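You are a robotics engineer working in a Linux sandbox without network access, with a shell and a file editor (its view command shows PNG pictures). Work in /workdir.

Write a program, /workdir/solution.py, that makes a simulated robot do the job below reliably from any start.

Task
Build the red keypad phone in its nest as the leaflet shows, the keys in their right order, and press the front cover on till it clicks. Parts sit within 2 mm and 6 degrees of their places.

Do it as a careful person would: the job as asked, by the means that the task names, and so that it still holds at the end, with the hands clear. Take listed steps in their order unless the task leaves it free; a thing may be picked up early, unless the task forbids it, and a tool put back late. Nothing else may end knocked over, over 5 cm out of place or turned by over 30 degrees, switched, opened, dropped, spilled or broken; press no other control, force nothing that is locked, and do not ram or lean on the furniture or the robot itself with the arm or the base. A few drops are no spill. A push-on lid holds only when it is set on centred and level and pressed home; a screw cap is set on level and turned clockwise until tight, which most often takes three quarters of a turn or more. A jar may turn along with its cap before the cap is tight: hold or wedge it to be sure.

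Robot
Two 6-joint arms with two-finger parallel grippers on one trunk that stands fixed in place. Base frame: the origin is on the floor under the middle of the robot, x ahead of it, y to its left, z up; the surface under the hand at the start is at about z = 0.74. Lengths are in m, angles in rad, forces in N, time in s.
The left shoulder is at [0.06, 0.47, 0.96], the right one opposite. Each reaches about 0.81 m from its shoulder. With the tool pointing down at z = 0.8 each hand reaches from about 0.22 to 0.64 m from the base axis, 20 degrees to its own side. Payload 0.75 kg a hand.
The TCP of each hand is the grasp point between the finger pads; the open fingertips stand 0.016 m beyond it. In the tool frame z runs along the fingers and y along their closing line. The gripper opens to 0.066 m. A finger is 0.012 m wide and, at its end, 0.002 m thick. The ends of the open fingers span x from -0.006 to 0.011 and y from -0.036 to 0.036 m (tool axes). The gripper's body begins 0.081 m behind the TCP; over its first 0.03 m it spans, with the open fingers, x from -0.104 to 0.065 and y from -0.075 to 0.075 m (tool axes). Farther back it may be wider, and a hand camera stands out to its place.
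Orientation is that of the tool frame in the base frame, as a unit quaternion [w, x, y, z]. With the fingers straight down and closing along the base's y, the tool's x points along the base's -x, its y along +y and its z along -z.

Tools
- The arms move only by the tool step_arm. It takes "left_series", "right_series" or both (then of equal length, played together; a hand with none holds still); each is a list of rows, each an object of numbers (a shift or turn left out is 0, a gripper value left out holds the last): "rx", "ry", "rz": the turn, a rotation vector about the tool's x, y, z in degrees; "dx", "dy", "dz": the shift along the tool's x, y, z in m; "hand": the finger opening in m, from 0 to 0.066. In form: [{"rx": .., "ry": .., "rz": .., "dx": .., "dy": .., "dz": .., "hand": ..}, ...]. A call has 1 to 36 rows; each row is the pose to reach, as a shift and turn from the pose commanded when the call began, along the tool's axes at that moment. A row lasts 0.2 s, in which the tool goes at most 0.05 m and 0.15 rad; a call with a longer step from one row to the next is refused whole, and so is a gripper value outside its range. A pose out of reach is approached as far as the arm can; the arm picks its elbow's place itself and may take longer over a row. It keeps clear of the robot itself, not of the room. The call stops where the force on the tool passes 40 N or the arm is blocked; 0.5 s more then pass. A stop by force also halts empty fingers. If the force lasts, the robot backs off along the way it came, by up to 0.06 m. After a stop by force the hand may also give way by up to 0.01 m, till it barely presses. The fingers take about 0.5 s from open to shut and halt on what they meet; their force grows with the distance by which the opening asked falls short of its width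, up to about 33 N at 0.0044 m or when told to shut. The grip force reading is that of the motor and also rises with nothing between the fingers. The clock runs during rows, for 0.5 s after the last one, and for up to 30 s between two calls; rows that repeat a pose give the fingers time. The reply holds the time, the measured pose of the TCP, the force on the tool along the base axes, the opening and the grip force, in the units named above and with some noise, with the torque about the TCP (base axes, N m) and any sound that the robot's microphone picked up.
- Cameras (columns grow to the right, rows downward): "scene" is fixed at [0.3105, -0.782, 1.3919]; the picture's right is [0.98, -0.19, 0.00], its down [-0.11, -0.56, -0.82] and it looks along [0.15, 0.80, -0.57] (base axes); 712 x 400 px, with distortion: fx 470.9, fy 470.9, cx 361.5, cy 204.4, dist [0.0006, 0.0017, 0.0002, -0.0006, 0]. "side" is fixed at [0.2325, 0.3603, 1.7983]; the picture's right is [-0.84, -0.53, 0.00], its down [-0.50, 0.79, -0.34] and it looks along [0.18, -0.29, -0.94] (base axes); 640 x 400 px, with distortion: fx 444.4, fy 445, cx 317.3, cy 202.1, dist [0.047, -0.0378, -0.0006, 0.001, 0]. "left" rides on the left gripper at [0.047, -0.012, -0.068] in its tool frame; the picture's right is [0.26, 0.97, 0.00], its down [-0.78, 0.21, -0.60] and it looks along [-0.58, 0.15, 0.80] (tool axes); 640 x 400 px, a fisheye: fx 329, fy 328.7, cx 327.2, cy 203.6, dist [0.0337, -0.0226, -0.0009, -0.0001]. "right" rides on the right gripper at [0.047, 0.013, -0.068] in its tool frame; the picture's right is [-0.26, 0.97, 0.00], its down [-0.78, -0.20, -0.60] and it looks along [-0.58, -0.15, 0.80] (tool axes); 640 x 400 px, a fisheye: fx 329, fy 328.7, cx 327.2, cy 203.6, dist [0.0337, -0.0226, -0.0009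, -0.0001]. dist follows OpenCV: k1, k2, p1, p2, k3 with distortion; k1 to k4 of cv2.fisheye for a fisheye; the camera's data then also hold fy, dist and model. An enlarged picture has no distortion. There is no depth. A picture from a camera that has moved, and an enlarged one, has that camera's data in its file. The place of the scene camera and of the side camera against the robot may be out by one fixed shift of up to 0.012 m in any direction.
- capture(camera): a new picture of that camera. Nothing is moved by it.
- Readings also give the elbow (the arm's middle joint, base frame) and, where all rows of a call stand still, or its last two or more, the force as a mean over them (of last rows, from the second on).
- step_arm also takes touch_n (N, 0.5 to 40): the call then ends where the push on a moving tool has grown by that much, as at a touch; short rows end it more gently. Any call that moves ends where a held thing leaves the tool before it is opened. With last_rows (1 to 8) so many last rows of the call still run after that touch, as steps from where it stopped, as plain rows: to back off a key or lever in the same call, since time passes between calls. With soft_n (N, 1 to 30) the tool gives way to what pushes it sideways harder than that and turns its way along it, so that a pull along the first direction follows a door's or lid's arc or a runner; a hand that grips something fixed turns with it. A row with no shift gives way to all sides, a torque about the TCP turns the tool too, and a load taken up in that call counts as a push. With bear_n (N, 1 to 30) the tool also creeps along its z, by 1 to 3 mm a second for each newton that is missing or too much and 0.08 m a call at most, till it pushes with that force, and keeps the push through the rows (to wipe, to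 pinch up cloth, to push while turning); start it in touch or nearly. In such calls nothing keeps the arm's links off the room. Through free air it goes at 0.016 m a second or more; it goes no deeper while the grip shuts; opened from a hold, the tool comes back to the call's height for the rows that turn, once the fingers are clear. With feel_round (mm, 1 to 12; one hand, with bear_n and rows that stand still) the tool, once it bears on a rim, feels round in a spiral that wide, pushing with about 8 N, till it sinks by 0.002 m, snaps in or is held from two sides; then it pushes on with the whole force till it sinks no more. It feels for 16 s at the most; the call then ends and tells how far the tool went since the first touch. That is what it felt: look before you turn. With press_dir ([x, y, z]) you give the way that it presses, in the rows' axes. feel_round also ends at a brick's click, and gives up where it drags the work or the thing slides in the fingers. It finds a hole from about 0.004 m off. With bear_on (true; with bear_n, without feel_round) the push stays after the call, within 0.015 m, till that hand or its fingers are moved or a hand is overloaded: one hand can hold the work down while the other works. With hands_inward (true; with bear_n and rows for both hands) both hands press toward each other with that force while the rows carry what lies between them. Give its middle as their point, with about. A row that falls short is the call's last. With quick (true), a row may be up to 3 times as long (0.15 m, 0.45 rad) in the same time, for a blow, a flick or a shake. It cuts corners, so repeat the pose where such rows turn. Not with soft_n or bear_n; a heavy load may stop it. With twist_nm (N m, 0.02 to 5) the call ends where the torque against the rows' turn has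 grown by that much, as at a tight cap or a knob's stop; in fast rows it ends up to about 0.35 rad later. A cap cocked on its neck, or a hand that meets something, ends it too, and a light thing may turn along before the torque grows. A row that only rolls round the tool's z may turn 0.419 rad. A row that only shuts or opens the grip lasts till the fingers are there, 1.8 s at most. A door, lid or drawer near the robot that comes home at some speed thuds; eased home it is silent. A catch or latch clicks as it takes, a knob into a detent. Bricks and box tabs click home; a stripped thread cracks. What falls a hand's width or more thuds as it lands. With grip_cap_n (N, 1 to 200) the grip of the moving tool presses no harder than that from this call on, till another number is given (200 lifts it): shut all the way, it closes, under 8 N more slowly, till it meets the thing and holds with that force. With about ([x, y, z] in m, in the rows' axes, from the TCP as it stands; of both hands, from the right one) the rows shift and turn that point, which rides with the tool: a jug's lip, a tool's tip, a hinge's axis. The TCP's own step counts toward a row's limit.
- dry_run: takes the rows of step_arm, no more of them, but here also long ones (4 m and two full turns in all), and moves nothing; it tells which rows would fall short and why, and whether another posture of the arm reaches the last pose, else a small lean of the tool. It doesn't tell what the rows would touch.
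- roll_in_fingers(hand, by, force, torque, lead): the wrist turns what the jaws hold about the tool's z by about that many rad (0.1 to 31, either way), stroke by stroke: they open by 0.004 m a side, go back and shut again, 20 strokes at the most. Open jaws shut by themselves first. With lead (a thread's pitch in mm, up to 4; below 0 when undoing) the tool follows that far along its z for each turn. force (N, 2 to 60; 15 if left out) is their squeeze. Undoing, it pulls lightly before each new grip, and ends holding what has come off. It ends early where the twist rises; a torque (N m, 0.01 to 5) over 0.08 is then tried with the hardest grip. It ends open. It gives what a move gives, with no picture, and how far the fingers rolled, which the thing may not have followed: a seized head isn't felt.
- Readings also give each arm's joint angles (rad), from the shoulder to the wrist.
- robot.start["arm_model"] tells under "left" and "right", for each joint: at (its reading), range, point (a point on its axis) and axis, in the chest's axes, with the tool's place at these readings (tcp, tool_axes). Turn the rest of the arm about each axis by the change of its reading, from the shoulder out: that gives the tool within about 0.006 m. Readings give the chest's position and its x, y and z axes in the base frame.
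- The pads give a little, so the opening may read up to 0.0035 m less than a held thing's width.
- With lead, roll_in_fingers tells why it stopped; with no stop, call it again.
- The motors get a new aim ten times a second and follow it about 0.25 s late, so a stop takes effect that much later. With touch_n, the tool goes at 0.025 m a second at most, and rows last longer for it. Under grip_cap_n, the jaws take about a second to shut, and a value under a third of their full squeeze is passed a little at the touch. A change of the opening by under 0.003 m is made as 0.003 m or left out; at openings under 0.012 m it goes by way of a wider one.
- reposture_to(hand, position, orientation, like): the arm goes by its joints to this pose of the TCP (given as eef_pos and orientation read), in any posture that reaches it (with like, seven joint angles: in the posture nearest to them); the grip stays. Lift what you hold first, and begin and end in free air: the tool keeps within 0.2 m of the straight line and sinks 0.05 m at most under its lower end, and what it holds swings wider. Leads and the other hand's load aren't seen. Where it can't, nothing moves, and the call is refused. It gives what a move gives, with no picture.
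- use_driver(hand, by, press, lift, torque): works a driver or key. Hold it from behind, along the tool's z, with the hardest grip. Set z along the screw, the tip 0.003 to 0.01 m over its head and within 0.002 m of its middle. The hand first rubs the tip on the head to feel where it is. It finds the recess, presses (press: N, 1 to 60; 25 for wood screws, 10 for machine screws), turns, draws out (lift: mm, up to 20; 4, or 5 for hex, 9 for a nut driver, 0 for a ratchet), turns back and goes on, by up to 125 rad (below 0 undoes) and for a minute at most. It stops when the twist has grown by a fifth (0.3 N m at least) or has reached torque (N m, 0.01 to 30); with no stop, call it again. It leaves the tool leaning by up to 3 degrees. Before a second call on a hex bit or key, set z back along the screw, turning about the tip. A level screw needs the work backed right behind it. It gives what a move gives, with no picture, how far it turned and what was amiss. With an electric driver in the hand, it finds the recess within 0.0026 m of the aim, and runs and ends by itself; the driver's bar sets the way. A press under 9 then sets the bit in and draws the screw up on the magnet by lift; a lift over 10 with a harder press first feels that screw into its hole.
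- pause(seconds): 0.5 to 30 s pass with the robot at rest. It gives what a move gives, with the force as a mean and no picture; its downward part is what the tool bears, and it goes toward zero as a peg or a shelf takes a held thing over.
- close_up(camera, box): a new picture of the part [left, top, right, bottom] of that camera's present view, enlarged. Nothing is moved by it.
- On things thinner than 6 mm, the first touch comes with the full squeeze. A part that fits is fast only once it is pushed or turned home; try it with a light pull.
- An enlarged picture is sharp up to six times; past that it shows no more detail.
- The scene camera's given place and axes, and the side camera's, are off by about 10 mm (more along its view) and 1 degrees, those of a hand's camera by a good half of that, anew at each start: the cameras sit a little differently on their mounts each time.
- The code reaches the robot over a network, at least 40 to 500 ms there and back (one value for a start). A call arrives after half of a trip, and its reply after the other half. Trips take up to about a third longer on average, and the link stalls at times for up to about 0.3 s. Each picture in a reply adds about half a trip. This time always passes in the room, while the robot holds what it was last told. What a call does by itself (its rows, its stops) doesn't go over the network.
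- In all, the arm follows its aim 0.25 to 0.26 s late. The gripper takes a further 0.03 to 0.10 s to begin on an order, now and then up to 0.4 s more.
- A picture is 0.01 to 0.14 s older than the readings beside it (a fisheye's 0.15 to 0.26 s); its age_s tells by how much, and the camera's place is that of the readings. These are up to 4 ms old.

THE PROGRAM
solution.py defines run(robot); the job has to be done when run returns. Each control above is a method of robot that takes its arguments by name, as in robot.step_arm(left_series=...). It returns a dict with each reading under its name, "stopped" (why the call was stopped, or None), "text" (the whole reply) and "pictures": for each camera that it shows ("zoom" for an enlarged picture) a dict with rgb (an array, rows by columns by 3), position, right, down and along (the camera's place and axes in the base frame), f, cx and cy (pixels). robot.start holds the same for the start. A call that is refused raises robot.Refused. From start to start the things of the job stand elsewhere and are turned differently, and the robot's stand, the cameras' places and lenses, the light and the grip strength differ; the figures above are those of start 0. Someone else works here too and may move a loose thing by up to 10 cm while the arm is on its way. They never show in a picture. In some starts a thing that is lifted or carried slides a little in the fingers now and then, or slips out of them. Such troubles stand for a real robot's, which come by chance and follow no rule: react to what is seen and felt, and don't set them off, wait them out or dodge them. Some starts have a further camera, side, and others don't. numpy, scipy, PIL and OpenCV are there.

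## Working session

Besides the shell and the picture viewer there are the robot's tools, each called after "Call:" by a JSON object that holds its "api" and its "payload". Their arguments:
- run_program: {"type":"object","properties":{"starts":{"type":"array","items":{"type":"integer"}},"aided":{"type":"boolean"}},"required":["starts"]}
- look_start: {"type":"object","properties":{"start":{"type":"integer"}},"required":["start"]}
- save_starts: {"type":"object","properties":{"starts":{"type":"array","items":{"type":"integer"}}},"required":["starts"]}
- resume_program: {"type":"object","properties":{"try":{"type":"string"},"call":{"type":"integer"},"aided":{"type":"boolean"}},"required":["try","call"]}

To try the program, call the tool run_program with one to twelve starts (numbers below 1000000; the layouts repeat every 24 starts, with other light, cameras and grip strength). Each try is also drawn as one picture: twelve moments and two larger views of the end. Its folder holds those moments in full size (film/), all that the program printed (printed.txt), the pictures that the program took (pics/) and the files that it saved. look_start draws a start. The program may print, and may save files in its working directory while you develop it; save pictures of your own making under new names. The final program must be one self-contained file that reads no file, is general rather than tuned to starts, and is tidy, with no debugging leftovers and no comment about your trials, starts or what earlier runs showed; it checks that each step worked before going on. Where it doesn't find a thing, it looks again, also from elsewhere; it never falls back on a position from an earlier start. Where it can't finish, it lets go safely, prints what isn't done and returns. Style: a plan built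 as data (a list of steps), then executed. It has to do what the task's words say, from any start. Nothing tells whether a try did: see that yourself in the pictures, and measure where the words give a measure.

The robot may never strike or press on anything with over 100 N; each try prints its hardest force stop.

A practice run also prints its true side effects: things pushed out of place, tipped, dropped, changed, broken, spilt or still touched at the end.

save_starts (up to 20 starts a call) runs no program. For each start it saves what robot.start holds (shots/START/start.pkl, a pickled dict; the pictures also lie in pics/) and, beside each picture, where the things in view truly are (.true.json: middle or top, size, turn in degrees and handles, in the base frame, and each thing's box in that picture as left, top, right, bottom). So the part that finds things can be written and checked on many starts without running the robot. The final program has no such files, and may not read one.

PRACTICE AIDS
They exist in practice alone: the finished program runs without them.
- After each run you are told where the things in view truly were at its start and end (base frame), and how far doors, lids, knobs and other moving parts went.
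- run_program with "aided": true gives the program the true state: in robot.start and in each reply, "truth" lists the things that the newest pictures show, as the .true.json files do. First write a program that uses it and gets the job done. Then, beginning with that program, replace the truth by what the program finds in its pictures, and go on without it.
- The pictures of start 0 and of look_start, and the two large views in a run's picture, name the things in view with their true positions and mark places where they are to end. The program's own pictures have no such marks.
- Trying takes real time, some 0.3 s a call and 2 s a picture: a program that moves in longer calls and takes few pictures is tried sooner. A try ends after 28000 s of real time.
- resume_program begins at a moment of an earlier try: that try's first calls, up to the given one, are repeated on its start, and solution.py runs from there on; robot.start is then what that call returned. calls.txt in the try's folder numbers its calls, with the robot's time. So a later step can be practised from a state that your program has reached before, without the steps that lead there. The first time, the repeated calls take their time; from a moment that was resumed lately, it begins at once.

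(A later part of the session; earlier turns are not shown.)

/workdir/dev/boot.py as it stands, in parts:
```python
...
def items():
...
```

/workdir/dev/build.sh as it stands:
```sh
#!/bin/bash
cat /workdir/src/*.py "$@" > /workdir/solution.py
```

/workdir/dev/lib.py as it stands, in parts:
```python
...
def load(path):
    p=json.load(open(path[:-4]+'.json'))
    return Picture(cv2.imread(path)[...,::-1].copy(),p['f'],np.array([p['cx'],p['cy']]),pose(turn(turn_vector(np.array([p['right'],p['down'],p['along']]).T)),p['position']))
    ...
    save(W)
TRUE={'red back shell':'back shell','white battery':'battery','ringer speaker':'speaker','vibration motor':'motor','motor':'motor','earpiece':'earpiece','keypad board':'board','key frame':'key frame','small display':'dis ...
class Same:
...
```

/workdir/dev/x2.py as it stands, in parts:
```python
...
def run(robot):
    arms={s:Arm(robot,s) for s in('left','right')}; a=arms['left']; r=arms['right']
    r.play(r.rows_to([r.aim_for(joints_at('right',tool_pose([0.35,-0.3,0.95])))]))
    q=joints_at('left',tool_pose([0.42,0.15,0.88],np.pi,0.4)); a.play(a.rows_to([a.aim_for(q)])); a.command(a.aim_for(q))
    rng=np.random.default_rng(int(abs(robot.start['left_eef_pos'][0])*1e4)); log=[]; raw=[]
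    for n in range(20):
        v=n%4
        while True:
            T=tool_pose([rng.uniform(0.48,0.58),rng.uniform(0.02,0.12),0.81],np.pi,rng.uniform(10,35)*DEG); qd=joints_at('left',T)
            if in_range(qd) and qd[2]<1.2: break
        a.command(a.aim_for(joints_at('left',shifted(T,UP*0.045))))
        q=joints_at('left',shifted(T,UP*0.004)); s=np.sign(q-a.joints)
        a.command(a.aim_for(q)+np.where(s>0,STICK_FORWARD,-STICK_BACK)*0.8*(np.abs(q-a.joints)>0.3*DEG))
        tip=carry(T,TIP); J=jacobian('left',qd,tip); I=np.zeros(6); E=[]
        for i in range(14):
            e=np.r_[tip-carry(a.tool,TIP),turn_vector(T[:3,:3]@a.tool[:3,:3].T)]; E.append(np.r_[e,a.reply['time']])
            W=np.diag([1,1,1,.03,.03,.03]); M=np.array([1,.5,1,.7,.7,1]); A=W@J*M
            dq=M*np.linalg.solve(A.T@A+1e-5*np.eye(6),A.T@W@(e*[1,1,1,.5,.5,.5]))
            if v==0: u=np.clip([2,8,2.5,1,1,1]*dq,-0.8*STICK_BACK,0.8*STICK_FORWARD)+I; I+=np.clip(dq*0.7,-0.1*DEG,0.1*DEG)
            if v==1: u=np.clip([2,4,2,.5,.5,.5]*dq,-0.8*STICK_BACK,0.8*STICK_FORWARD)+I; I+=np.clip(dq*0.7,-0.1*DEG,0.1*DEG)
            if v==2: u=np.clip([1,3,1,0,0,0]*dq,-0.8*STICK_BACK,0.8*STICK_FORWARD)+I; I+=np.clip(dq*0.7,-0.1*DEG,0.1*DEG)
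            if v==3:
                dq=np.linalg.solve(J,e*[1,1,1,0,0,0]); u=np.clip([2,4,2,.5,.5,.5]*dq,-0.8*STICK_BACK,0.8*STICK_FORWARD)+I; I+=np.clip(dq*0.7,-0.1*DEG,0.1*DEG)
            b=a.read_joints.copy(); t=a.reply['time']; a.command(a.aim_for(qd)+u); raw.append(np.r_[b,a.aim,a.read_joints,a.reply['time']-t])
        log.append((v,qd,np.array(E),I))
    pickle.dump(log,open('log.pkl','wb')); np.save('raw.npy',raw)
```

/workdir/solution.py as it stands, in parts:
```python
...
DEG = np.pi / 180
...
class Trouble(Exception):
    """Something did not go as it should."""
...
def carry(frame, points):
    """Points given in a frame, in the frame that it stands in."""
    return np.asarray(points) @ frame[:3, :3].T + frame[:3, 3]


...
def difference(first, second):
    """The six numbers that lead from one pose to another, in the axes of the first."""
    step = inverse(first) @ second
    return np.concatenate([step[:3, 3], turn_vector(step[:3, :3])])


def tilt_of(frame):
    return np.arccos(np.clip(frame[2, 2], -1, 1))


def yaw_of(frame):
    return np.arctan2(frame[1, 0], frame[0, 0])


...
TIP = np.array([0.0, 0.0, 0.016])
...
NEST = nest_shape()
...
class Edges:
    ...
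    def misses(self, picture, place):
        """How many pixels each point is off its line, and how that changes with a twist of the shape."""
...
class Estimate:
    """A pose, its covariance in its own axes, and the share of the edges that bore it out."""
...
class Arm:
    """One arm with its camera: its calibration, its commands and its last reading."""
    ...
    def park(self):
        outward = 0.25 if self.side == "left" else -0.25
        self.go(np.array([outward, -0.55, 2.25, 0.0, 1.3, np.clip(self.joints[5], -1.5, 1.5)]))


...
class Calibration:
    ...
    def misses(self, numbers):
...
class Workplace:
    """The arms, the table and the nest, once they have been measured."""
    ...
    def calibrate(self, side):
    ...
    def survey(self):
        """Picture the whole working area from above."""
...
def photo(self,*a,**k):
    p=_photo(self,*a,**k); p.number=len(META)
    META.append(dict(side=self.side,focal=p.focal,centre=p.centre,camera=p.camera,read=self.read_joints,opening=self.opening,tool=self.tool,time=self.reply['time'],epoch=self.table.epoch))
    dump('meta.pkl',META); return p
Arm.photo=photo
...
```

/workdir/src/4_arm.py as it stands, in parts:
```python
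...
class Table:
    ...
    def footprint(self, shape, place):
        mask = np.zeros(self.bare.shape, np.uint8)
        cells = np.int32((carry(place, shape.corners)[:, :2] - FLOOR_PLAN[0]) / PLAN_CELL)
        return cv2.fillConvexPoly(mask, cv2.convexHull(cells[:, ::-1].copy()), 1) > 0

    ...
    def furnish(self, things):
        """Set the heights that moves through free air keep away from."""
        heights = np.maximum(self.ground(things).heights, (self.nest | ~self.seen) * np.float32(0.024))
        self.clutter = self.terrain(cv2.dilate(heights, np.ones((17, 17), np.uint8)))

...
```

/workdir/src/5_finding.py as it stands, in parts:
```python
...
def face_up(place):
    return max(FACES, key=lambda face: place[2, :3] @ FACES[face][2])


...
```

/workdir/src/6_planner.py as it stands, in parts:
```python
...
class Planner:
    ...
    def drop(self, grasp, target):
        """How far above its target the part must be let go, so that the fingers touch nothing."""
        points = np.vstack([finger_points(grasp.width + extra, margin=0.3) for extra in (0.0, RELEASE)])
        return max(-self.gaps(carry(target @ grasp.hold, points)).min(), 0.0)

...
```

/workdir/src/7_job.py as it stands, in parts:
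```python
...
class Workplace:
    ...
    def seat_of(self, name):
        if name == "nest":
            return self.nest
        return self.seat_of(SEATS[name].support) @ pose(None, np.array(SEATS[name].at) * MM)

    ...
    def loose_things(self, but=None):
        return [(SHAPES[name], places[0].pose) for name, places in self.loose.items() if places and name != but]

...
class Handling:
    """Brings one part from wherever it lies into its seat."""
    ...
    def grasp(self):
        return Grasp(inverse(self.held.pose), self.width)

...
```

```bash
cd /workdir && cat src/7_job.py; cat dev/x3.py; cat dev/p1.py
```

```text
# ---------------------------------------------------------------- the plan

@dataclass
class Seat:
    """Put a part on its support, at this place (mm, in the support's frame), between guides this tall (mm)."""
    part: str
    support: str
    at: tuple
    guide: float


@dataclass
class Press:
    """Press a seated part home at these points (mm, in its frame)."""
    part: str
    points: tuple


PLAN = [
    Seat("back shell", "nest", (0, 0, NEST_TOP), 5.0),
    Seat("motor", "back shell", (14.5, 34, SHELL_FLOOR), 2.7),
    Seat("speaker", "back shell", (-10.5, 34, SHELL_FLOOR), 2.7),
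    Seat("battery", "back shell", (0, -18, SHELL_FLOOR), 2.7),
    Seat("board", "back shell", (0, 0, BOARD_SEAT), 4.9),
    Seat("earpiece", "board", (0, 52.4, BOARD_TOP), 2.0),
    Seat("display", "board", (0, 27, BOARD_TOP), 2.0),
    Seat("key frame", "board", (0, -27, BOARD_TOP), 3.7),
    Seat("call row", "key frame", (0, 25, 0), 2.4),
    Seat("row 123", "key frame", (0, 14, 0), 2.4),
    Seat("row 456", "key frame", (0, 3, 0), 2.4),
    Seat("row 789", "key frame", (0, -8, 0), 2.4),
    Seat("row *0#", "key frame", (0, -19, 0), 2.4),
    Seat("front cover", "back shell", (0, 0, SHELL_RIM), 8.8)]
SEATS = {step.part: step for step in PLAN if isinstance(step, Seat)}


# ---------------------------------------------------------------- the workplace

TABLE_HEIGHT = 0.74
OVERVIEWS = ((0.45, 0.1, 25), (0.45, 0.1, 55), (0.48, 0.22, 25), (0.42, 0.02, 35))
NEST_VIEWS = (((0, 0, 1), 2.2), ((-0.7, 0, 1), -0.8), ((0, 0.7, 1), 0.7), ((-0.5, 0.5, 1), -2.4),
              ((-0.6, -0.3, 1), 0.8), ((0.3, 0.5, 1), 2.4), ((-0.9, 0.2, 1), 2.6))
SURVEY_X = (0.37, 0.52, 0.67)
SURVEY_Y = {"left": (0.48, 0.33, 0.18), "right": (0.02, -0.11, -0.24, -0.38)}
SURVEY_SHIFTS = ((0, 0), (-0.07, 0.07), (0.06, -0.06))


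def side_for(point):
    return "left" if point[1] > -0.02 else "right"


class Workplace:
    """The arms, the table, the nest and the parts, as far as they have been measured."""

    def __init__(self, robot):
        self.table = Table(TABLE_HEIGHT)
        self.arms = {side: Arm(robot, side, self.table) for side in ("right", "left")}
        self.calibration = Calibration(list(self.arms.values()))
        self.nest = self.active = None
        self.seated, self.loose, self.overviews = [], {}, []
        self.surveys = 0

    def use(self, side):
        """The arm on this side, with the other one out of its way."""
        if self.active != side:
            self.arms["left" if side == "right" else "right"].park()
            self.active = side
        return self.arms[side]

    def seat_of(self, name):
        if name == "nest":
            return self.nest
        return self.seat_of(SEATS[name].support) @ pose(None, np.array(SEATS[name].at) * MM)

    @property
    def built(self):
        return [(NEST, self.nest)] + [(SHAPES[name], self.seat_of(name)) for name in self.seated]

    def loose_things(self, but=None):
        return [(SHAPES[name], places[0].pose) for name, places in self.loose.items() if places and name != but]

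    def remember(self, name, places):
        self.loose[name] = places
        self.table.furnish(self.loose_things())

    def sight_nest(self, arm, picture, known):
        guesses = [Estimate(self.calibration.nest, spread(0.004, 2 * DEG))] if known else []
        for attempt in range(2):
            seen = max((recognise(picture, {"nest": NEST}, guess)[1] for guess in guesses),
                       key=lambda estimate: estimate.score, default=None)
            if seen and seen.score > 0.5 and (seen.pose[:3, 1] @ self.calibration.nest[:3, 1] > 0.9
                                              or not self.calibration.has_nest):
                if not self.calibration.has_nest:
                    self.calibration.guess_nest(seen.pose, TABLE_HEIGHT)
                self.calibration.add(arm, picture, seen, of_nest=True)
                return True
            guesses = search(picture, NEST, "top", TABLE_HEIGHT)
        return False

    def calibrate(self, side):
        arm, sign = self.use(side), 1 if side == "left" else -1
        fingers_seen = nest_seen = False
        for number, (x, y, lean) in enumerate(OVERVIEWS):
            if number >= 2 and fingers_seen and nest_seen:
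                break
            arm.go(joints_at(side, tool_pose([x, y * sign, TABLE_HEIGHT + 0.24], np.pi, lean * DEG)), WIDE_OPEN)
            fingers_seen = fingers_seen or self.calibration.add_fingers(arm)
            picture = arm.photo()
            nest_seen |= self.sight_nest(arm, picture, nest_seen)
            self.overviews.append(picture)
        if not (fingers_seen and nest_seen):
            raise Trouble("the %s camera does not find the nest and its own fingers" % side)
        self.table.redraw(self.overviews)
        self.table.find_leaflet(self.calibration.nest)
        sights = 0
        for (x, y, z), spin in NEST_VIEWS:
            picture = arm.look(self.calibration.nest[:3, 3], 0.19, 0.1, (x, y * sign, z), spin * sign)
            sights += self.sight_nest(arm, picture, True)
        if sights < 4:
            raise Trouble("the %s arm could not be calibrated" % side)
        self.nest = self.calibration.nest
        self.table.height = self.nest[2, 3]

    def survey(self):
        """Picture the whole working area, from other places than last time, and find all loose parts."""
        shift, pictures = SURVEY_SHIFTS[self.surveys % len(SURVEY_SHIFTS)], []
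        for side in sorted(SURVEY_Y, key=lambda side: side != self.active):
            arm = self.use(side)
            for number, y in enumerate(SURVEY_Y[side]):
                for x in SURVEY_X[::(-1) ** number]:
                    pictures.append(arm.look(np.array([x + shift[0], y + shift[1], self.table.height]), 0.22, 0.125))
        self.table.redraw(pictures if self.surveys else self.overviews + pictures)
        if not self.surveys:
            self.table.find_leaflet(self.nest)
        self.surveys += 1
        self.loose = find_parts(pictures, [name for name in SEATS if name not in self.seated], {}, self.table)
        self.table.furnish(self.loose_things())

    def inspect(self, name, guess):
        """Look closely from two sides at what lies near a guess. True if it is the named part."""
        centre, shape = middle_of(name, guess), SHAPES[name]
        arm = self.use(side_for(centre))
        inward = unit((SHOULDER[arm.side] - centre) * (1, 1, 0))
        pictures = [arm.look(centre, 0.135 + 0.5 * shape.radius, shape.radius + 0.025,
                             UP + 0.15 * inward + aside * np.cross(UP, inward)) for aside in (-0.4, 0.4)]
        for picture in pictures:
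            self.table.note(picture)
        sure, member, seen = study(pictures, name, guess.loosened(2 * MM, 3 * DEG), self.table.height, self.built)
        if sure <= 0 or not rests_near(member, seen, self.table.height):
            return False
        if face_up(seen.pose) != "top":
            member = name
        if member not in self.seated:
            self.remember(member, [squared_up(member, seen, self.seat_of(member))])
        return member == name

    def look_round(self, name, centre):
        """Where a part may be that has gone from a place."""
        arm = self.use(side_for(centre))
        pictures = [arm.look(centre + (x, y, 0), 0.22, 0.125) for x, y in ((-0.05, -0.05), (-0.05, 0.05), (0.04, 0))]
        for picture in pictures:
            self.table.note(picture)
        known = {other: places[0] for other, places in self.loose.items() if places and other != name}
        return find_parts(pictures, [name], known, self.table, with_nest=True).get(name, [])

    def locate(self, name):
        """A part's estimate, from a close look; it is searched for, farther and farther afield, if need be."""
        last = [middle_of(name, seen) for seen in self.loose.get(name, [])[:1]]
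        searches = [functools.partial(self.look_round, name, centre) for centre in last] + [None] * len(SURVEY_SHIFTS)
        guesses = self.loose.get(name, [])
        while not any(self.inspect(name, guess) for guess in guesses[:3]):
            self.remember(name, [])
            if not searches:
                raise Trouble("the %s is not to be found" % name)
            nearby = searches.pop(0)
            if not nearby:
                self.survey()
            guesses = nearby() if nearby else self.loose.get(name, [])
        return self.loose[name][0]


# ---------------------------------------------------------------- handling the parts

GRIP_FORCE = 14
HOLD_DOUBT = (1.0 * MM, 3 * DEG)
MOVES_PER_PART = 10


def corner_gap(shape, first, second):
    """How far the corners of a shape in one pose are from those in another, sideways and upward."""
    gaps = carry(second, shape.corners) - carry(first, shape.corners)
    return np.linalg.norm(gaps[:, :2], axis=1).max(), np.abs(gaps[:, 2]).max()


class Handling:
    """Brings one part from wherever it lies into its seat."""

    def __init__(self, place, step):
        self.place, self.step, self.name, self.shape = place, step, step.part, SHAPES[step.part]
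        self.arm = self.held = self.width = None
        self.failed = []

    def sight(self, *guesses):
        """The part near one of these guesses in a picture from where the hand is now."""
        first, built = guesses[0], self.place.built
        picture = self.arm.photo(middle_of(self.name, first), self.shape.radius + 0.01)
        sightings = [fit(picture, self.shape, guess, built, start=guess.loosened(1.5 * MM, 2 * DEG)) for guess in guesses]
        for wider in (True, False):
            sure, seen = max(((conviction(picture, self.name, seen), seen) for seen in sightings), key=lambda s: s[0])
            if sure < 0.35 and wider:
                others = search(picture, self.shape, face_up(first.pose), carry(first.pose, self.shape.corners)[:, 2].min(),
                                lambda points: np.linalg.norm((points - middle_of(self.name, first))[:, :2], axis=1) < 0.02)
                sightings += [recognise(picture, {self.name: self.shape}, guess, built)[1]
                              for guess in [first.loosened(4 * MM, 12 * DEG)] + others]
        if sure <= 0:
            raise Lost("the %s is not where it should be" % self.name)
        return squared_up(self.name, seen, first.pose)

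    def sight_support(self, place):
        """The frame that moves the known phone onto the one in a picture that is taken from here."""
        support = self.step.support
        shape, known = SHAPES.get(support, NEST), self.place.seat_of(support)
        picture = self.arm.photo(self.place.seat_of(self.name)[:3, 3], max(self.shape.radius, 0.035) + 0.01)
        number = (["nest"] + self.place.seated).index(support)
        picture.hiding = [*self.place.built[number + 1:], (self.shape, place), *picture.hiding]
        guess = Estimate(known, spread(np.array([1, 1, 0.6]) * MM, np.array([0.3, 0.3, 1]) * DEG))
        seen = fit(picture, shape, guess, self.place.built[:number], start=guess.loosened(1 * MM, 0))
        return seen.pose @ inverse(known) if seen.score > 0.4 else np.eye(4)

    def check_hold(self, *others):
        """Measure how the part sits in the fingers."""
        tool = self.arm.tool
        if self.arm.opening < self.width - 4 * MM:
            raise Lost("the %s is not in the fingers" % self.name)
        self.held = self.sight(*(held.moved(tool).loosened(*HOLD_DOUBT) for held in (self.held, *others))).moved(inverse(tool))
        self.arm.load = carry(self.held.pose, self.shape.corners)

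    def pick(self, move, seen):
        arm = self.arm = self.place.use(move.arm.side)
        tool = seen.pose @ move.grasp.hold
        away = unit(UP - tool[:3, 1] * tool[2, 1])
        hover = arm.solve(shifted(tool, away * HOVER))
        arm.go(arm.solve(shifted(tool, UP * HOVER)) if hover is None else hover, WIDE_OPEN)
        seen = self.sight(seen.loosened(0.6 * MM, 0.4 * DEG))
        self.place.loose[self.name] = [seen]
        if max(corner_gap(self.shape, tool @ inverse(move.grasp.hold), seen.pose)) > 5 * MM:
            raise Lost("the %s has moved" % self.name)
        tool = seen.pose @ move.grasp.hold
        lowest = carry(tool, finger_points(move.grasp.width))[:, 2].min() - self.place.table.height
        arm.slide(shifted(tool, away * 0.012), move.opening)
        arm.settle(shifted(tool, away * 0.008), TIP, 1.0 * MM, 2 * MM, 1.5 * DEG)
        if lowest < 0.9 * MM:
            arm.slide(shifted(tool, -UP * 2 * MM))
            miss = arm.settle(tool, TIP, 1.0 * MM, 1.0 * MM, 1.5 * DEG, press=2 * MM, tries=10)
        else:
            arm.slide(tool)
            miss = arm.settle(tool, TIP, 0.8 * MM, 0.45 * MM, 1.5 * DEG)
        if miss[2] < -2.5 * MM:
            raise Trouble("the fingers do not get down beside the %s" % self.name)
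        arm.grip(0.0, grip_cap_n=GRIP_FORCE)
        self.width, self.held = move.grasp.width, seen.moved(inverse(arm.tool))
        self.held.pose[1, 3] += carry(inverse(tool) @ arm.tool, TIP)[1]
        if not -4 * MM < arm.opening - self.width < 2.5 * MM + move.grasp.room:
            raise Trouble("the fingers have missed the %s" % self.name)
        arm.slide(shifted(arm.tool, UP * HOVER))
        squared = [] if move.grasp.square is None else [Estimate(inverse(move.grasp.square), spread(2 * MM, 6 * DEG))]
        self.check_hold(*squared)

    def let_go(self):
        """Open the fingers a little and draw them away upward."""
        arm = self.arm
        if self.held is not None:
            self.place.loose[self.name] = [self.held.moved(arm.tool).loosened(*HOLD_DOUBT)]
            self.held, arm.load = None, np.zeros((0, 3))
            arm.grip(max(arm.opening, self.width) + RELEASE, grip_cap_n=200)
        arm.slide(shifted(arm.tool, UP * HOVER))

    def grasp(self):
        return Grasp(inverse(self.held.pose), self.width)

    def carry_over(self, target, height):
        """Bring the held part this high above a target and measure its hold again."""
        arm, goal = self.arm, target @ inverse(self.held.pose)
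        joints = arm.solve(shifted(goal, UP * HOVER))
        if joints is None:
            raise Trouble("the %s cannot be put down as it is held" % self.name)
        arm.go(joints)
        arm.slide(shifted(goal, UP * height))
        self.check_hold()

    def put_on_table(self, planner, target):
        self.carry_over(target, 0.015)
        goal = shifted(target @ inverse(self.held.pose), UP * planner.drop(self.grasp(), target))
        point = carry(self.held.pose, self.shape.middle)
        self.arm.slide(shifted(goal, -UP * 1.5 * MM))
        self.arm.settle(goal, point, 3 * MM, 0.7 * MM, 2.5 * DEG, press=1.5 * MM, tries=8)
        self.let_go()

    def put_in_seat(self, planner, target):
        arm, guide = self.arm, self.step.guide * MM
        angle = float(np.clip(0.45 * MM / self.shape.radius, 0.45 * DEG, 1.5 * DEG))
        self.carry_over(target, guide + 0.008)
        for attempt in range(3):
            seat = self.sight_support(arm.tool @ self.held.pose) @ target
            goal = shifted(seat @ inverse(self.held.pose), UP * planner.drop(self.grasp(), target))
            point = self.held.pose[:3, 3]
            arm.settle(shifted(goal, UP * (guide + 3 * MM)), point, 0.5 * MM, 1.5 * MM, angle)
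            arm.slide(shifted(goal, -UP * 1 * MM))
            miss = arm.settle(goal, point, 0.6 * MM, 0.7 * MM, 1.5 * angle, press=1 * MM, tries=12)
            if -miss[2] < 1.2 * MM or attempt == 2:
                break
            arm.slide(shifted(goal, UP * (guide + 0.008)))
            self.check_hold()
        self.let_go()

    def is_seated(self):
        """Whether the part that was just let go lies in its seat."""
        self.arm.grip(WIDE_OPEN)
        seat = self.place.seat_of(self.name)
        seen = self.sight(Estimate(seat, spread(1 * MM, 4 * DEG)))
        self.place.loose[self.name] = [seen]
        sideways, upward = corner_gap(self.shape, self.sight_support(seen.pose) @ seat, seen.pose)
        return sideways < 1.3 * MM and upward < 1.4 * MM

    def run(self):
        for _ in range(MOVES_PER_PART):
            seen = self.place.locate(self.name)
            planner = Planner(self.place, self.step)
            move = planner.best_move(seen.pose, self.failed)
            try:
                self.pick(move, seen)
                put = planner.move_as_held(self.arm, self.grasp(), move.to_seat)
                if not put.to_seat:
                    self.put_on_table(planner, put.target)
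                    continue
                self.put_in_seat(planner, put.target)
                if self.is_seated():
                    self.place.seated.append(self.name)
                    self.place.remember(self.name, [])
                    return
            except Trouble as trouble:
                self.recover(trouble, move)
        raise Trouble("the %s could not be seated" % self.name)

    def recover(self, trouble, move):
        self.failed.append(move)
        self.let_go()
def run(robot):
    w=Workplace(robot)
    for s in w.arms: w.calibrate(s)
    c=w.calibration; n=c.numbers
    for k in(0,12): log('off',n[k:k+6]/DEG,'mount',n[k+6:k+9]*1e3,n[k+9:k+12]/DEG)
    log('nest',c.nest[:3,3]*1e3,yaw_of(c.nest)/DEG,'res',np.sqrt((c.misses(n)[30:].reshape(-1,6)**2).mean(1)),time.process_time())
    w.survey(); dump('survey.pkl',[p.number for p in w.survey_pictures])
    cv2.imwrite('map.png',np.dstack([w.table.bare*255,(w.table.age>=0)*128,np.minimum(w.table.tall*2000,255)]).astype(np.uint8)[::-1,::-1])
    log(time.process_time())
from lib import *
L=pickle.load(open('layouts.pkl','rb'))
class R:
    def __init__(s):
        s.start=pickle.load(open('../shots/0/start.pkl','rb'))
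for r in sys.argv[1:]:
    get,M=pics(r); P=[get(i) for i in pickle.load(open('../runs/%s/survey.pkl'%r,'rb'))]
    C=pickle.load(open('../runs/%s/cal.pkl'%r,'rb'))
    w=Workplace(R()); w.nest=C['nest']; w.table.height=w.nest[2,3]; w.table.redraw([get(i) for i in (13,14)]+P); w.table.find_leaflet(w.nest)
    t0=time.process_time()
    w.loose=find_parts(P,list(SHAPES),{},w.table); print(r,'%.0f'%(time.process_time()-t0),{k:len(v) for k,v in w.loose.items() if len(v)>1})
    for st in PLAN:
        t0=time.process_time()
        if st.part in w.loose:
            src=w.loose[st.part][0]; src=squared_up(st.part,src,w.seat_of(st.part)).pose
            low=carry(src,SHAPES[st.part].corners)[:,2].min()-w.table.height
            src=shifted(src,UP*((0.011 if st.part in SYMMETRY or low>.005 else 0)-low))
            out=[]
            for k in range(4):
                pl=Planner(w,st)
                try: m=pl.best_move(src,[])
                except Trouble as e: out.append(str(e)); break
                h=m.grasp.hold; out.append('%s%s%s c%.1f w%.0f o%.0f lean%.0f tip%s tilt%.0f/%.0f'%(m.arm.side[0],'' if m.grasp.square is None else '~','>seat' if m.to_seat else '>'+face_up(m.target),m.cost,m.grasp.width*1e3,m.opening*1e3,np.degrees(np.arcsin(h[2,0])),np.round(carry(h,TIP)*1e3).astype(int),180-tilt_of(src@h)/DEG,180-tilt_of(m.target@h)/DEG)+(' T%.0f'%(tilt_of(m.target)/DEG) if tilt_of(m.target)>.02 else ''))
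                if m.to_seat: break
                f=face_up(m.target); src=resting(SHAPES[st.part],about_z(yaw_of(m.target))@FACES[f],np.append(m.target[:2,3],w.table.height))
            print('  %-11s %.1fs'%(st.part,time.process_time()-t0),' | '.join(out))
        w.seated.append(st.part); w.loose.pop(st.part,None)
```

View /workdir/start0/pics/000_side.png

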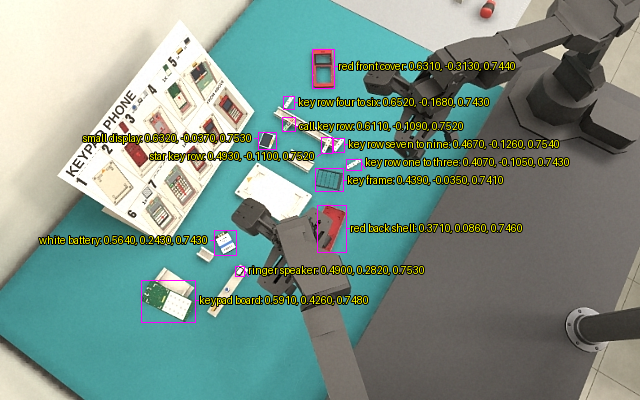

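```bash
cd /workdir && cat > src/8_run.py <<'EOF'


# ---------------------------------------------------------------- pressing

def press_home(place, step):
    raise Trouble("not written")


# ---------------------------------------------------------------- the job

def carry_out(place, step):
    if isinstance(step, Seat):
        Handling(place, step).run()
    else:
        press_home(place, step)


def run(robot):
    place, steps = Workplace(robot), list(PLAN)
    try:
        for side in place.arms:
            place.calibrate(side)
        place.survey()
        while steps:
            carry_out(place, steps[0])
            steps.pop(0)
    except (Trouble, robot.Refused) as trouble:
        print("Stopped: %s. Not done: %s." % (trouble, ", ".join(step.part for step in steps)))
    for arm in place.arms.values():
        arm.park()
EOF
cat > dev/hook.py <<'EOF'


# ---- dev hooks
import pickle,os,time,traceback,sys,copy
np.set_printoptions(linewidth=220,suppress=True,precision=1)
META=[]; SEEN=[]; LOGF=open('log.txt','w'); G=dict(calls=0,t=0,truth={},sounds=[])
TRUE={'red back shell':'back shell','white battery':'battery','ringer speaker':'speaker','vibration motor':'motor','motor':'motor','earpiece':'earpiece','keypad board':'board','key frame':'key frame','small display':'display','red front cover':'front cover','call key row':'call row','key row one to three':'row 123','key row four to six':'row 456','key row seven to nine':'row 789','star key row':'row *0#'}
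def log(*a): print('%4d %6.1f'%(G['calls'],G['t']),*a,file=LOGF,flush=True)
def dump(name,x): pickle.dump(x,open(name,'wb'))
def P(p): return '[%.1f %.1f %.1f|y%.1f t%.1f]'%(*(p[:3,3]*1e3),yaw_of(p)/DEG,tilt_of(p)/DEG)
def D(a,b):
    d=difference(a,b); return '(%.2f %.2f %.2f|%.1f %.1f %.1f)'%(*(d[:3]*1e3),*(d[3:]/DEG))
class Proxy:
    def __init__(s,r): s.r=r; s.start=r.start; s.Refused=r.Refused
    def __getattr__(s,n):
        f=getattr(s.r,n)
        def g(**k):
            x=f(**k); G['calls']+=1; G['t']=x.get('time',G['t'])
            if x.get('truth'): G['truth']=x['truth']
            extra={a:b for a,b in x.items() if not a.startswith(('left_','right_','chest')) and a not in('time','text','pictures','truth','stopped')}
            if extra or x.get('stopped'): log('   !!',n,x.get('stopped'),str(extra)[:300])
            return x
        return g
def truth(name):
    T=G['truth']
    for t in (T if isinstance(T,list) else []):
        if TRUE.get(t.get('name'))==name: return {k:v for k,v in t.items() if k not in('name','size','box','boxes')}
_photo=Arm.photo
def photo(self,*a,**k):
    p=_photo(self,*a,**k); p.number=len(META); G['pic']=p.number
    META.append(dict(side=self.side,focal=p.focal,centre=p.centre,camera=p.camera,read=self.read_joints,opening=self.opening,tool=self.tool,time=self.reply['time'],by=sys._getframe(1).f_code.co_name,truth=G['truth']))
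    dump('meta.pkl',META); return p
Arm.photo=photo
def wrap(cls,name,after=None,before=None):
    f=getattr(cls,name)
    def g(self,*a,**k):
        if before: before(self,*a,**k)
        c,t=G['calls'],time.process_time()
        try: r=f(self,*a,**k)
        except Trouble as e:
            if not getattr(e,'told',0): log('  TROUBLE in',name,type(e).__name__,e,'pic',G.get('pic')); e.told=1
            raise
        G['n'],G['cpu']=G['calls']-c,time.process_time()-t
        if after: after(self,r,*a,**k)
        return r
    setattr(cls,name,g)
def note(name,p): SEEN.append((G.get('pic'),name,p)); dump('seen.pkl',SEEN)
def mv(m):
    h=m.grasp.hold
    return '%s%s%s c%.1f w%.0f o%.0f lean%.0f tip%s'%(m.arm.side[0],'' if m.grasp.square is None else '~','>seat' if m.to_seat else '>'+face_up(m.target),m.cost,m.grasp.width*1e3,m.opening*1e3,np.degrees(np.arcsin(h[2,0])),carry(h,TIP)*1e3)+' tool tilt %.0f'%(180-tilt_of(m.target@h)/DEG)+' '+P(m.target)
def cal_after(w,r,side):
    c=w.calibration; n=c.numbers; k=12*list(w.arms).index(side)
    log('cal',side,'off',n[k:k+6]/DEG,'mount',n[k+6:k+9]*1e3,n[k+9:k+12]/DEG,'nest',P(c.nest),'res',np.sqrt((c.misses(n)[30:].reshape(-1,6)**2).mean(1)))
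wrap(Workplace,'calibrate',cal_after)
wrap(Workplace,'survey',lambda w,r:log('survey cpu %.0f missing'%G['cpu'],[n for n in SEATS if n not in w.loose and n not in w.seated]))
def insp(w,r,name,guess):
    s=w.loose[name][0] if r else guess
    note(name,s.pose); log(' inspect',name,r,'pic',G['pic'],P(s.pose),'%.2f'%s.score,'from guess',D(guess.pose,s.pose),'cpu %.1f'%G['cpu'],truth(name))
wrap(Workplace,'inspect',insp)
wrap(Workplace,'look_round',lambda w,r,name,c:log(' look_round',name,len(r)))
wrap(Planner,'best_move',lambda s,r,*a:log(' plan',mv(r),'cpu %.1f'%G['cpu']))
wrap(Planner,'move_as_held',lambda s,r,*a:log(' as held',mv(r),'drop %.1f'%(s.drop(r.grasp,r.target)*1e3)))
def sight(h,r,*g): note(h.name,r.pose); log('  sight pic',G['pic'],P(r.pose),'%.2f'%r.score,'d',D(g[0].pose,r.pose),'sd',np.sqrt(np.diag(r.covariance))*np.repeat([1e3,1/DEG],3),truth(h.name) or '')
wrap(Handling,'sight',sight)
def sup(h,r,*g):
    k=h.place.seat_of(h.step.support); note(h.step.support,r@k); s=h.place.seat_of(h.name); log('  support pic',G['pic'],D(s,r@s))
wrap(Handling,'sight_support',sup)
wrap(Arm,'settle',lambda a,r,*x,**k:log('  settle n',G['n'],'miss',r*np.repeat([1e3,1/DEG],3),'press' if k.get('press') else ''))
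wrap(Arm,'grip',lambda a,r,o,**k:log('  grip %.1f -> %.1f'%(o*1e3,a.opening*1e3),'F',a.reply[a.side+'_grasp_force']))
for n in('pick','put_on_table','put_in_seat','let_go','check_hold'): wrap(Handling,n,None,lambda h,*a,n=n:log(' >',n))
wrap(Handling,'is_seated',lambda h,r:log(' seated?',r))
_carry_out=carry_out
def save_state(place,tag):
    keep=[(a,a.robot) for a in place.arms.values()]; over=place.overviews; place.overviews=[]
    for a,_ in keep: a.robot=None
    def plain(o):
        if isinstance(o,np.ndarray): return o
        if isinstance(o,dict): return {k:plain(v) for k,v in o.items()}
        if isinstance(o,(list,tuple)): return type(o)(plain(v) for v in o)
        if isinstance(o,Arm): return ('ARM',o.side)
        if isinstance(o,Estimate): return ('EST',o.pose,o.covariance,o.score)
        return o
    t=place.table; c=place.calibration
    S=dict(calls=G['calls'],place={k:plain(v) for k,v in vars(place).items() if k not in('table','arms','calibration','robot')},
      table=dict(height=t.height,bare=np.packbits(t.bare),seen=np.packbits(t.seen),leaflet=t.leaflet[::4,::4]),cal={k:plain(v) for k,v in vars(c).items() if k!='arms'},
      arms={s:{k:v for k,v in vars(a).items() if k not in('robot','table','lens','reply')} for s,a in place.arms.items()},lens={s:{k:v for k,v in a.lens.items() if k!='rgb'} for s,a in place.arms.items()})
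    dump('state_%s.pkl'%tag,S); place.overviews=over
    for a,r in keep: a.robot=r
def load_state(robot,path):
    S=pickle.load(open(path,'rb')); G['calls']=S['calls']
    robot.start=dict(robot.start); robot.start['pictures']={s:dict(l,rgb=np.zeros((400,640,3),np.uint8)) for s,l in S['lens'].items()}
    if 'left_eef_pos' not in robot.start or 'right_eef_pos' not in robot.start: robot.start.update({k:v for k,v in robot.pause(seconds=0.5).items() if k!='pictures'})
    w=Workplace(robot)
    def back(o):
        if isinstance(o,tuple) and len(o) and isinstance(o[0],str) and o[0]=='ARM': return w.arms[o[1]]
        if isinstance(o,tuple) and len(o) and isinstance(o[0],str) and o[0]=='EST': return Estimate(*o[1:])
        if isinstance(o,dict): return {k:back(v) for k,v in o.items()}
        if isinstance(o,(list,tuple)): return type(o)(back(v) for v in o)
        return o
    vars(w).update(back(S['place'])); vars(w.calibration).update(back(S['cal']))
    for s,a in w.arms.items(): vars(a).update(S['arms'][s])
    t=w.table; t.height=S['table']['height']
    for k in('bare','seen'): setattr(t,k,np.unpackbits(S['table'][k])[:t.bare.size].reshape(t.bare.shape)>0)
    t.leaflet=np.repeat(np.repeat(S['table']['leaflet'],4,0),4,1); t.nest=t.footprint(NEST,w.nest); t.furnish(w.loose_things())
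    return w
def carry_out(place,step):
    k=PLAN.index(step); save_state(place,k); log('=====',k,step.part,'(resume at call %d)'%G['calls'])
    _carry_out(place,step)
_run=run
def run(robot):
    try: _run(Proxy(robot))
    except Exception: log(traceback.format_exc()); print(traceback.format_exc()[-600:])
    log('END cpu %.0f'%time.process_time())
EOF
cat > dev/x4.py <<'EOF'
PLAN[5:]=[]
EOF
dev/build.sh dev/hook.py dev/x4.py && python -c "import ast;ast.parse(open('solution.py').read())"; cat shots/0/pics/000_side.true.json | head -c 900; cat runs/017_start0/calls.txt | head -8; grep -c . runs/017_start0/calls.txt
```

```text
{"time_s": 0.0, "things": [{"name": "red back shell", "centre": [0.371, 0.086, 0.746], "size": [0.056, 0.128, 0.012], "yaw": 10.0, "tilt": 0, "foot_top_z": [0.74, 0.752], "box": [317, 205, 346, 252]}, {"name": "white battery", "centre": [0.564, 0.243, 0.743], "size": [0.034, 0.05, 0.006], "yaw": -117.0, "tilt": 0, "foot_top_z": [0.74, 0.745], "box": [214, 230, 236, 255]}, {"name": "ringer speaker", "centre": [0.49, 0.282, 0.753], "size": [0.02, 0.014, 0.005], "yaw": -90.0, "tilt": 0, "foot_top_z": [0.751, 0.756], "box": [235, 266, 244, 276]}, {"name": "keypad board", "centre": [0.591, 0.426, 0.748], "size": [0.05, 0.118, 0.003], "yaw": -82.0, "tilt": 15, "foot_top_z": [0.74, 0.756], "box": [141, 280, 195, 322]}, {"name": "small display", "centre": [0.632, -0.037, 0.753], "size": [0.042, 0.034, 0.004], "yaw": -75.0, "tilt": 0, "foot_top_z": [0.751, 0.755], "box": [258, 132, 276, 149]}, {"1 2.7 s step_arm
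2 3.6 s reposture_to
3 9.1 s step_arm
4 9.9 s reposture_to
5 11.2 s step_arm
6 12.4 s pause
7 12.6 s close_up
8 14.6 s step_arm
127
```

Call:
{"api": "run_program", "payload": {"starts": [0,1], "aided": true}}

```text
start 0: the program ran to its end; ended at 1355 s after 1154 calls; force stops 0; side effects: none; picture: runs/018_start0/film.png
truly, at the start (base frame, m): red back shell middle [0.371, 0.086, 0.746], turned 10.0 degrees; white battery middle [0.564, 0.243, 0.743], turned -117.0 degrees; ringer speaker middle [0.49, 0.282, 0.753], turned -90.0 degrees; keypad board middle [0.591, 0.426, 0.748], turned -82.0 degrees; small display middle [0.632, -0.037, 0.753], turned -75.0 degrees; earpiece middle [0.49, 0.382, 0.753], turned -90.0 degrees; key frame middle [0.439, -0.035, 0.741], turned -70.0 degrees; call key row middle [0.611, -0.109, 0.752], turned -104.0 degrees; key row one to three middle [0.407, -0.105, 0.743], turned -115.0 degrees; key row four to six middle [0.652, -0.168, 0.743], turned -87.0 degrees; key row seven to nine middle [0.467, -0.126, 0.754], turned -92.0 degrees; star key row middle [0.493, -0.11, 0.752], turned -86.0 degrees; red front cover middle [0.631, -0.313, 0.744], turned -146.0 degrees
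truly, at the end (base frame, m): red back shell middle [0.537, 0.077, 0.756], turned -90.0 degrees; white battery middle [0.564, 0.243, 0.743], turned -117.0 degrees; ringer speaker middle [0.49, 0.282, 0.753], turned -90.0 degrees; keypad board middle [0.591, 0.426, 0.748], turned -82.0 degrees; small display middle [0.632, -0.037, 0.753], turned -75.0 degrees; earpiece middle [0.49, 0.382, 0.753], turned -90.0 degrees; key frame middle [0.439, -0.035, 0.741], turned -70.0 degrees; call key row middle [0.611, -0.109, 0.752], turned -104.0 degrees; key row one to three middle [0.407, -0.105, 0.743], turned -115.0 degrees; key row four to six middle [0.652, -0.168, 0.743], turned -87.0 degrees; key row seven to nine middle [0.467, -0.126, 0.754], turned -92.0 degrees; star key row middle [0.493, -0.11, 0.752], turned -86.0 degrees; red front cover middle [0.631, -0.313, 0.744], turned -146.0 degrees; stubby screwdriver middle [0.33, -0.758, 0.756], turned -86.0 degrees
Stopped: the back shell could not be seated. Not done: back shell, motor, speaker, battery, board.

start 1: the program ran to its end; ended at 827 s after 758 calls; force stops 0; side effects: none; picture: runs/018_start1/film.png
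truly, at the start (base frame, m): red back shell middle [0.552, 0.138, 0.746], turned -89.0 degrees; white battery middle [0.663, 0.219, 0.743], turned -66.0 degrees; ringer speaker middle [0.49, 0.232, 0.753], turned -90.0 degrees; vibration motor middle [0.49, 0.282, 0.753], turned -90.0 degrees; keypad board middle [0.601, 0.345, 0.752], turned -84.0 degrees; small display middle [0.662, -0.083, 0.749], turned -66.0 degrees; earpiece middle [0.49, 0.333, 0.753], turned -90.0 degrees; key frame middle [0.522, -0.08, 0.752], turned -102.0 degrees; call key row middle [0.59, -0.11, 0.743], turned -110.0 degrees; key row one to three middle [0.397, -0.059, 0.743], turned -123.0 degrees; key row four to six middle [0.61, -0.217, 0.743], turned -67.0 degrees; key row seven to nine middle [0.443, -0.147, 0.743], turned -126.0 degrees; star key row middle [0.565, -0.197, 0.751], turned -79.0 degrees; red front cover middle [0.651, -0.357, 0.744], turned -111.0 degrees
truly, at the end (base frame, m): red back shell middle [0.537, 0.028, 0.756], turned -90.0 degrees; white battery middle [0.663, 0.219, 0.743], turned -66.0 degrees; ringer speaker middle [0.49, 0.232, 0.753], turned -90.0 degrees; keypad board middle [0.601, 0.345, 0.752], turned -84.0 degrees; small display middle [0.662, -0.083, 0.749], turned -66.0 degrees; key frame middle [0.522, -0.08, 0.752], turned -102.0 degrees; call key row middle [0.59, -0.11, 0.743], turned -110.0 degrees; key row one to three middle [0.397, -0.059, 0.743], turned -123.0 degrees; key row four to six middle [0.61, -0.217, 0.743], turned -67.0 degrees; key row seven to nine middle [0.443, -0.147, 0.743], turned -126.0 degrees; star key row middle [0.565, -0.197, 0.751], turned -79.0 degrees; red front cover middle [0.651, -0.357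, 0.744], turned -111.0 degrees; stubby screwdriver middle [0.33, -0.807, 0.756], turned -86.0 degrees; jaw screw middle [0.42, -0.795, 0.755], turned -90.0 degrees; jaw screw middle [0.42, -0.831, 0.755], turned -90.0 degrees
Stopped: the back shell could not be seated. Not done: back shell, motor, speaker, battery, board.
```

```bash
cd /workdir; cut -c1-260 runs/018_start0/log.txt | head -70
```

```text
   1    2.7    !! step_arm None {"left joints allow a turn about the tool's z of": [3.665, -2.269]}
   3    9.1    !! step_arm None {"right joints allow a turn about the tool's z of": [5.236, -0.873]}
   5   11.2    !! step_arm None {"right joints allow a turn about the tool's z of": [5.236, -0.873]}
   5   11.2   grip 28.0 -> 28.0 F 0.0
   7   12.4    !! close_up None {'1.50 times; it has an f, cx and cy of its own': ''}
   8   14.7    !! step_arm None {"right joints allow a turn about the tool's z of": [5.236, -0.873]}
   8   14.7   grip 66.0 -> 65.9 F 0.0
  10   15.9    !! close_up None {'1.23 times; it has an f, cx and cy of its own': ''}
  12   17.4    !! close_up None {'1.05 times; it has an f, cx and cy of its own': ''}
  13   20.1    !! step_arm None {"right joints allow a turn about the tool's z of": [4.538, -1.571]}
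  15   21.3    !! close_up None {'1.05 times; it has an f, cx and cy of its own': ''}
  16   23.9    !! step_arm None {"right joints allow a turn about the tool's z of": [5.585, -0.349]}
  18   25.1    !! close_up None {'1.65 times; it has an f, cx and cy of its own': ''}
  19   32.5    !! step_arm None {"right joints allow a turn about the tool's z of": [1.571, -4.538]}
  20   33.5    !! step_arm None {"right joints allow a turn about the tool's z of": [1.396, -4.712]}
  22   34.6    !! close_up None {'1.52 times; it has an f, cx and cy of its own': ''}
  23   40.5    !! step_arm None {"right joints allow a turn about the tool's z of": [4.712, -1.222]}
  25   41.7    !! close_up None {'1.57 times; it has an f, cx and cy of its own': ''}
  26   48.6    !! step_arm None {"right joints allow a turn about the tool's z of": [1.047, -5.061]}
  28   49.8    !! close_up None {'1.52 times; it has an f, cx and cy of its own': ''}
  29   57.1    !! step_arm None {"right joints allow a turn about the tool's z of": [3.84, -2.094]}
  31   58.3    !! close_up None {'1.62 times; it has an f, cx and cy of its own': ''}
  32   61.6    !! step_arm None {"right joints allow a turn about the tool's z of": [5.411, -0.524]}
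  34   62.8    !! close_up None {'1.51 times; it has an f, cx and cy of its own': ''}
  35   66.2    !! step_arm None {"right joints allow a turn about the tool's z of": [5.585, -0.524]}
  37   67.4    !! close_up None {'1.53 times; it has an f, cx and cy of its own': ''}
  37   67.4 cal right off [-0.  -0.7  0.4  1.5 -1.6 -0.5] mount [-0.2  4.  15.3] [-0.   0.3  0.6] nest [537.1 81.8 744.4|y-89.7 t0.0] res [0.8 0.6 0.7 0.6 0.8 1.5 0.8 2.6 2.  1.  1.6]
  38   74.5    !! step_arm None {"right joints allow a turn about the tool's z of": [4.538, -1.571]}
  39   81.2    !! step_arm None {"left joints allow a turn about the tool's z of": [0.873, -5.236]}
  40   82.5    !! step_arm None {"left joints allow a turn about the tool's z of": [0.873, -5.236]}
  40   82.5   grip 28.0 -> 28.0 F 0.0
  42   83.7    !! close_up None {'1.51 times; it has an f, cx and cy of its own': ''}
  43   86.5    !! step_arm None {"left joints allow a turn about the tool's z of": [0.873, -5.236]}
  43   86.5   grip 66.0 -> 65.9 F 0.1
  45   87.7    !! close_up None {'1.60 times; it has an f, cx and cy of its own': ''}
  47   89.4    !! close_up None {'1.05 times; it has an f, cx and cy of its own': ''}
  48   92.4    !! step_arm None {"left joints allow a turn about the tool's z of": [1.571, -4.363]}
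  50   93.6    !! close_up None {'1.05 times; it has an f, cx and cy of its own': ''}
  51   96.2    !! step_arm None {"left joints allow a turn about the tool's z of": [0.873, -5.061]}
  53   97.4    !! close_up None {'1.63 times; it has an f, cx and cy of its own': ''}
  54  102.8    !! step_arm None {"left joints allow a turn about the tool's z of": [3.665, -2.443]}
  56  104.0    !! close_up None {'1.56 times; it has an f, cx and cy of its own': ''}
  57  107.7    !! step_arm None {"left joints allow a turn about the tool's z of": [1.92, -4.014]}
  59  108.9    !! close_up None {'1.61 times; it has an f, cx and cy of its own': ''}
  60  115.7    !! step_arm None {"left joints allow a turn about the tool's z of": [5.76, -0.349]}
  62  116.9    !! close_up None {'1.54 times; it has an f, cx and cy of its own': ''}
  63  124.4    !! step_arm None {"left joints allow a turn about the tool's z of": [2.793, -3.142]}
  64  126.5    !! step_arm None {"left joints allow a turn about the tool's z of": [2.269, -3.665]}
  66  127.6    !! close_up None {'1.62 times; it has an f, cx and cy of its own': ''}
  67  130.9    !! step_arm None {"left joints allow a turn about the tool's z of": [0.698, -5.236]}
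  69  132.1    !! close_up None {'1.54 times; it has an f, cx and cy of its own': ''}
  70  135.9    !! step_arm None {"left joints allow a turn about the tool's z of": [0.524, -5.585]}
  72  137.1    !! close_up None {'1.53 times; it has an f, cx and cy of its own': ''}
  72  137.1 cal left off [ 0.3 -0.2  0.2  0.1 -0.9  3.1] mount [ 3.6 -4.9 -3.5] [ 0.3  0.9 -0.1] nest [539.8 78.9 741.7|y-90.0 t0.1] res [0.8 0.7 0.8 0.6 0.8 1.5 0.6 2.8 2.1 1.1 1.6 0.7 0.5 1.3 0.9 0.3 0.7 0.8 0.5 0.7 2.4 1.9]
  73  142.6    !! step_arm None {"left joints allow a turn about the tool's z of": [2.094, -4.014]}
  75  143.8    !! close_up None {'1.47 times; it has an f, cx and cy of its own': ''}
  76  146.3    !! step_arm None {"left joints allow a turn about the tool's z of": [1.222, -4.712]}
  78  147.4    !! close_up None {'1.48 times; it has an f, cx and cy of its own': ''}
  79  149.4    !! step_arm None {"left joints allow a turn about the tool's z of": [0.524, -5.411]}
  81  150.6    !! close_up None {'1.50 times; it has an f, cx and cy of its own': ''}
  82  152.6    !! step_arm None {"left joints allow a turn about the tool's z of": [0.349, -5.585]}
  84  153.8    !! close_up None {'1.49 times; it has an f, cx and cy of its own': ''}
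  85  157.5    !! step_arm None {"left joints allow a turn about the tool's z of": [2.094, -3.84]}
  87  158.7    !! close_up None {'1.48 times; it has an f, cx and cy of its own': ''}
  88  160.8    !! step_arm None {"left joints allow a turn about the tool's z of": [2.618, -3.316]}
  90  161.9    !! close_up None {'1.47 times; it has an f, cx and cy of its own': ''}
  91  165.0    !! step_arm None {"left joints allow a turn about the tool's z of": [3.665, -2.269]}
  93  166.2    !! close_up None {'1.49 times; it has an f, cx and cy of its own': ''}
  94  169.3    !! step_arm None {"left joints allow a turn about the tool's z of": [4.712, -1.222]}
  96  170.5    !! close_up None {'1.49 times; it has an f, cx and cy of its own': ''}
```

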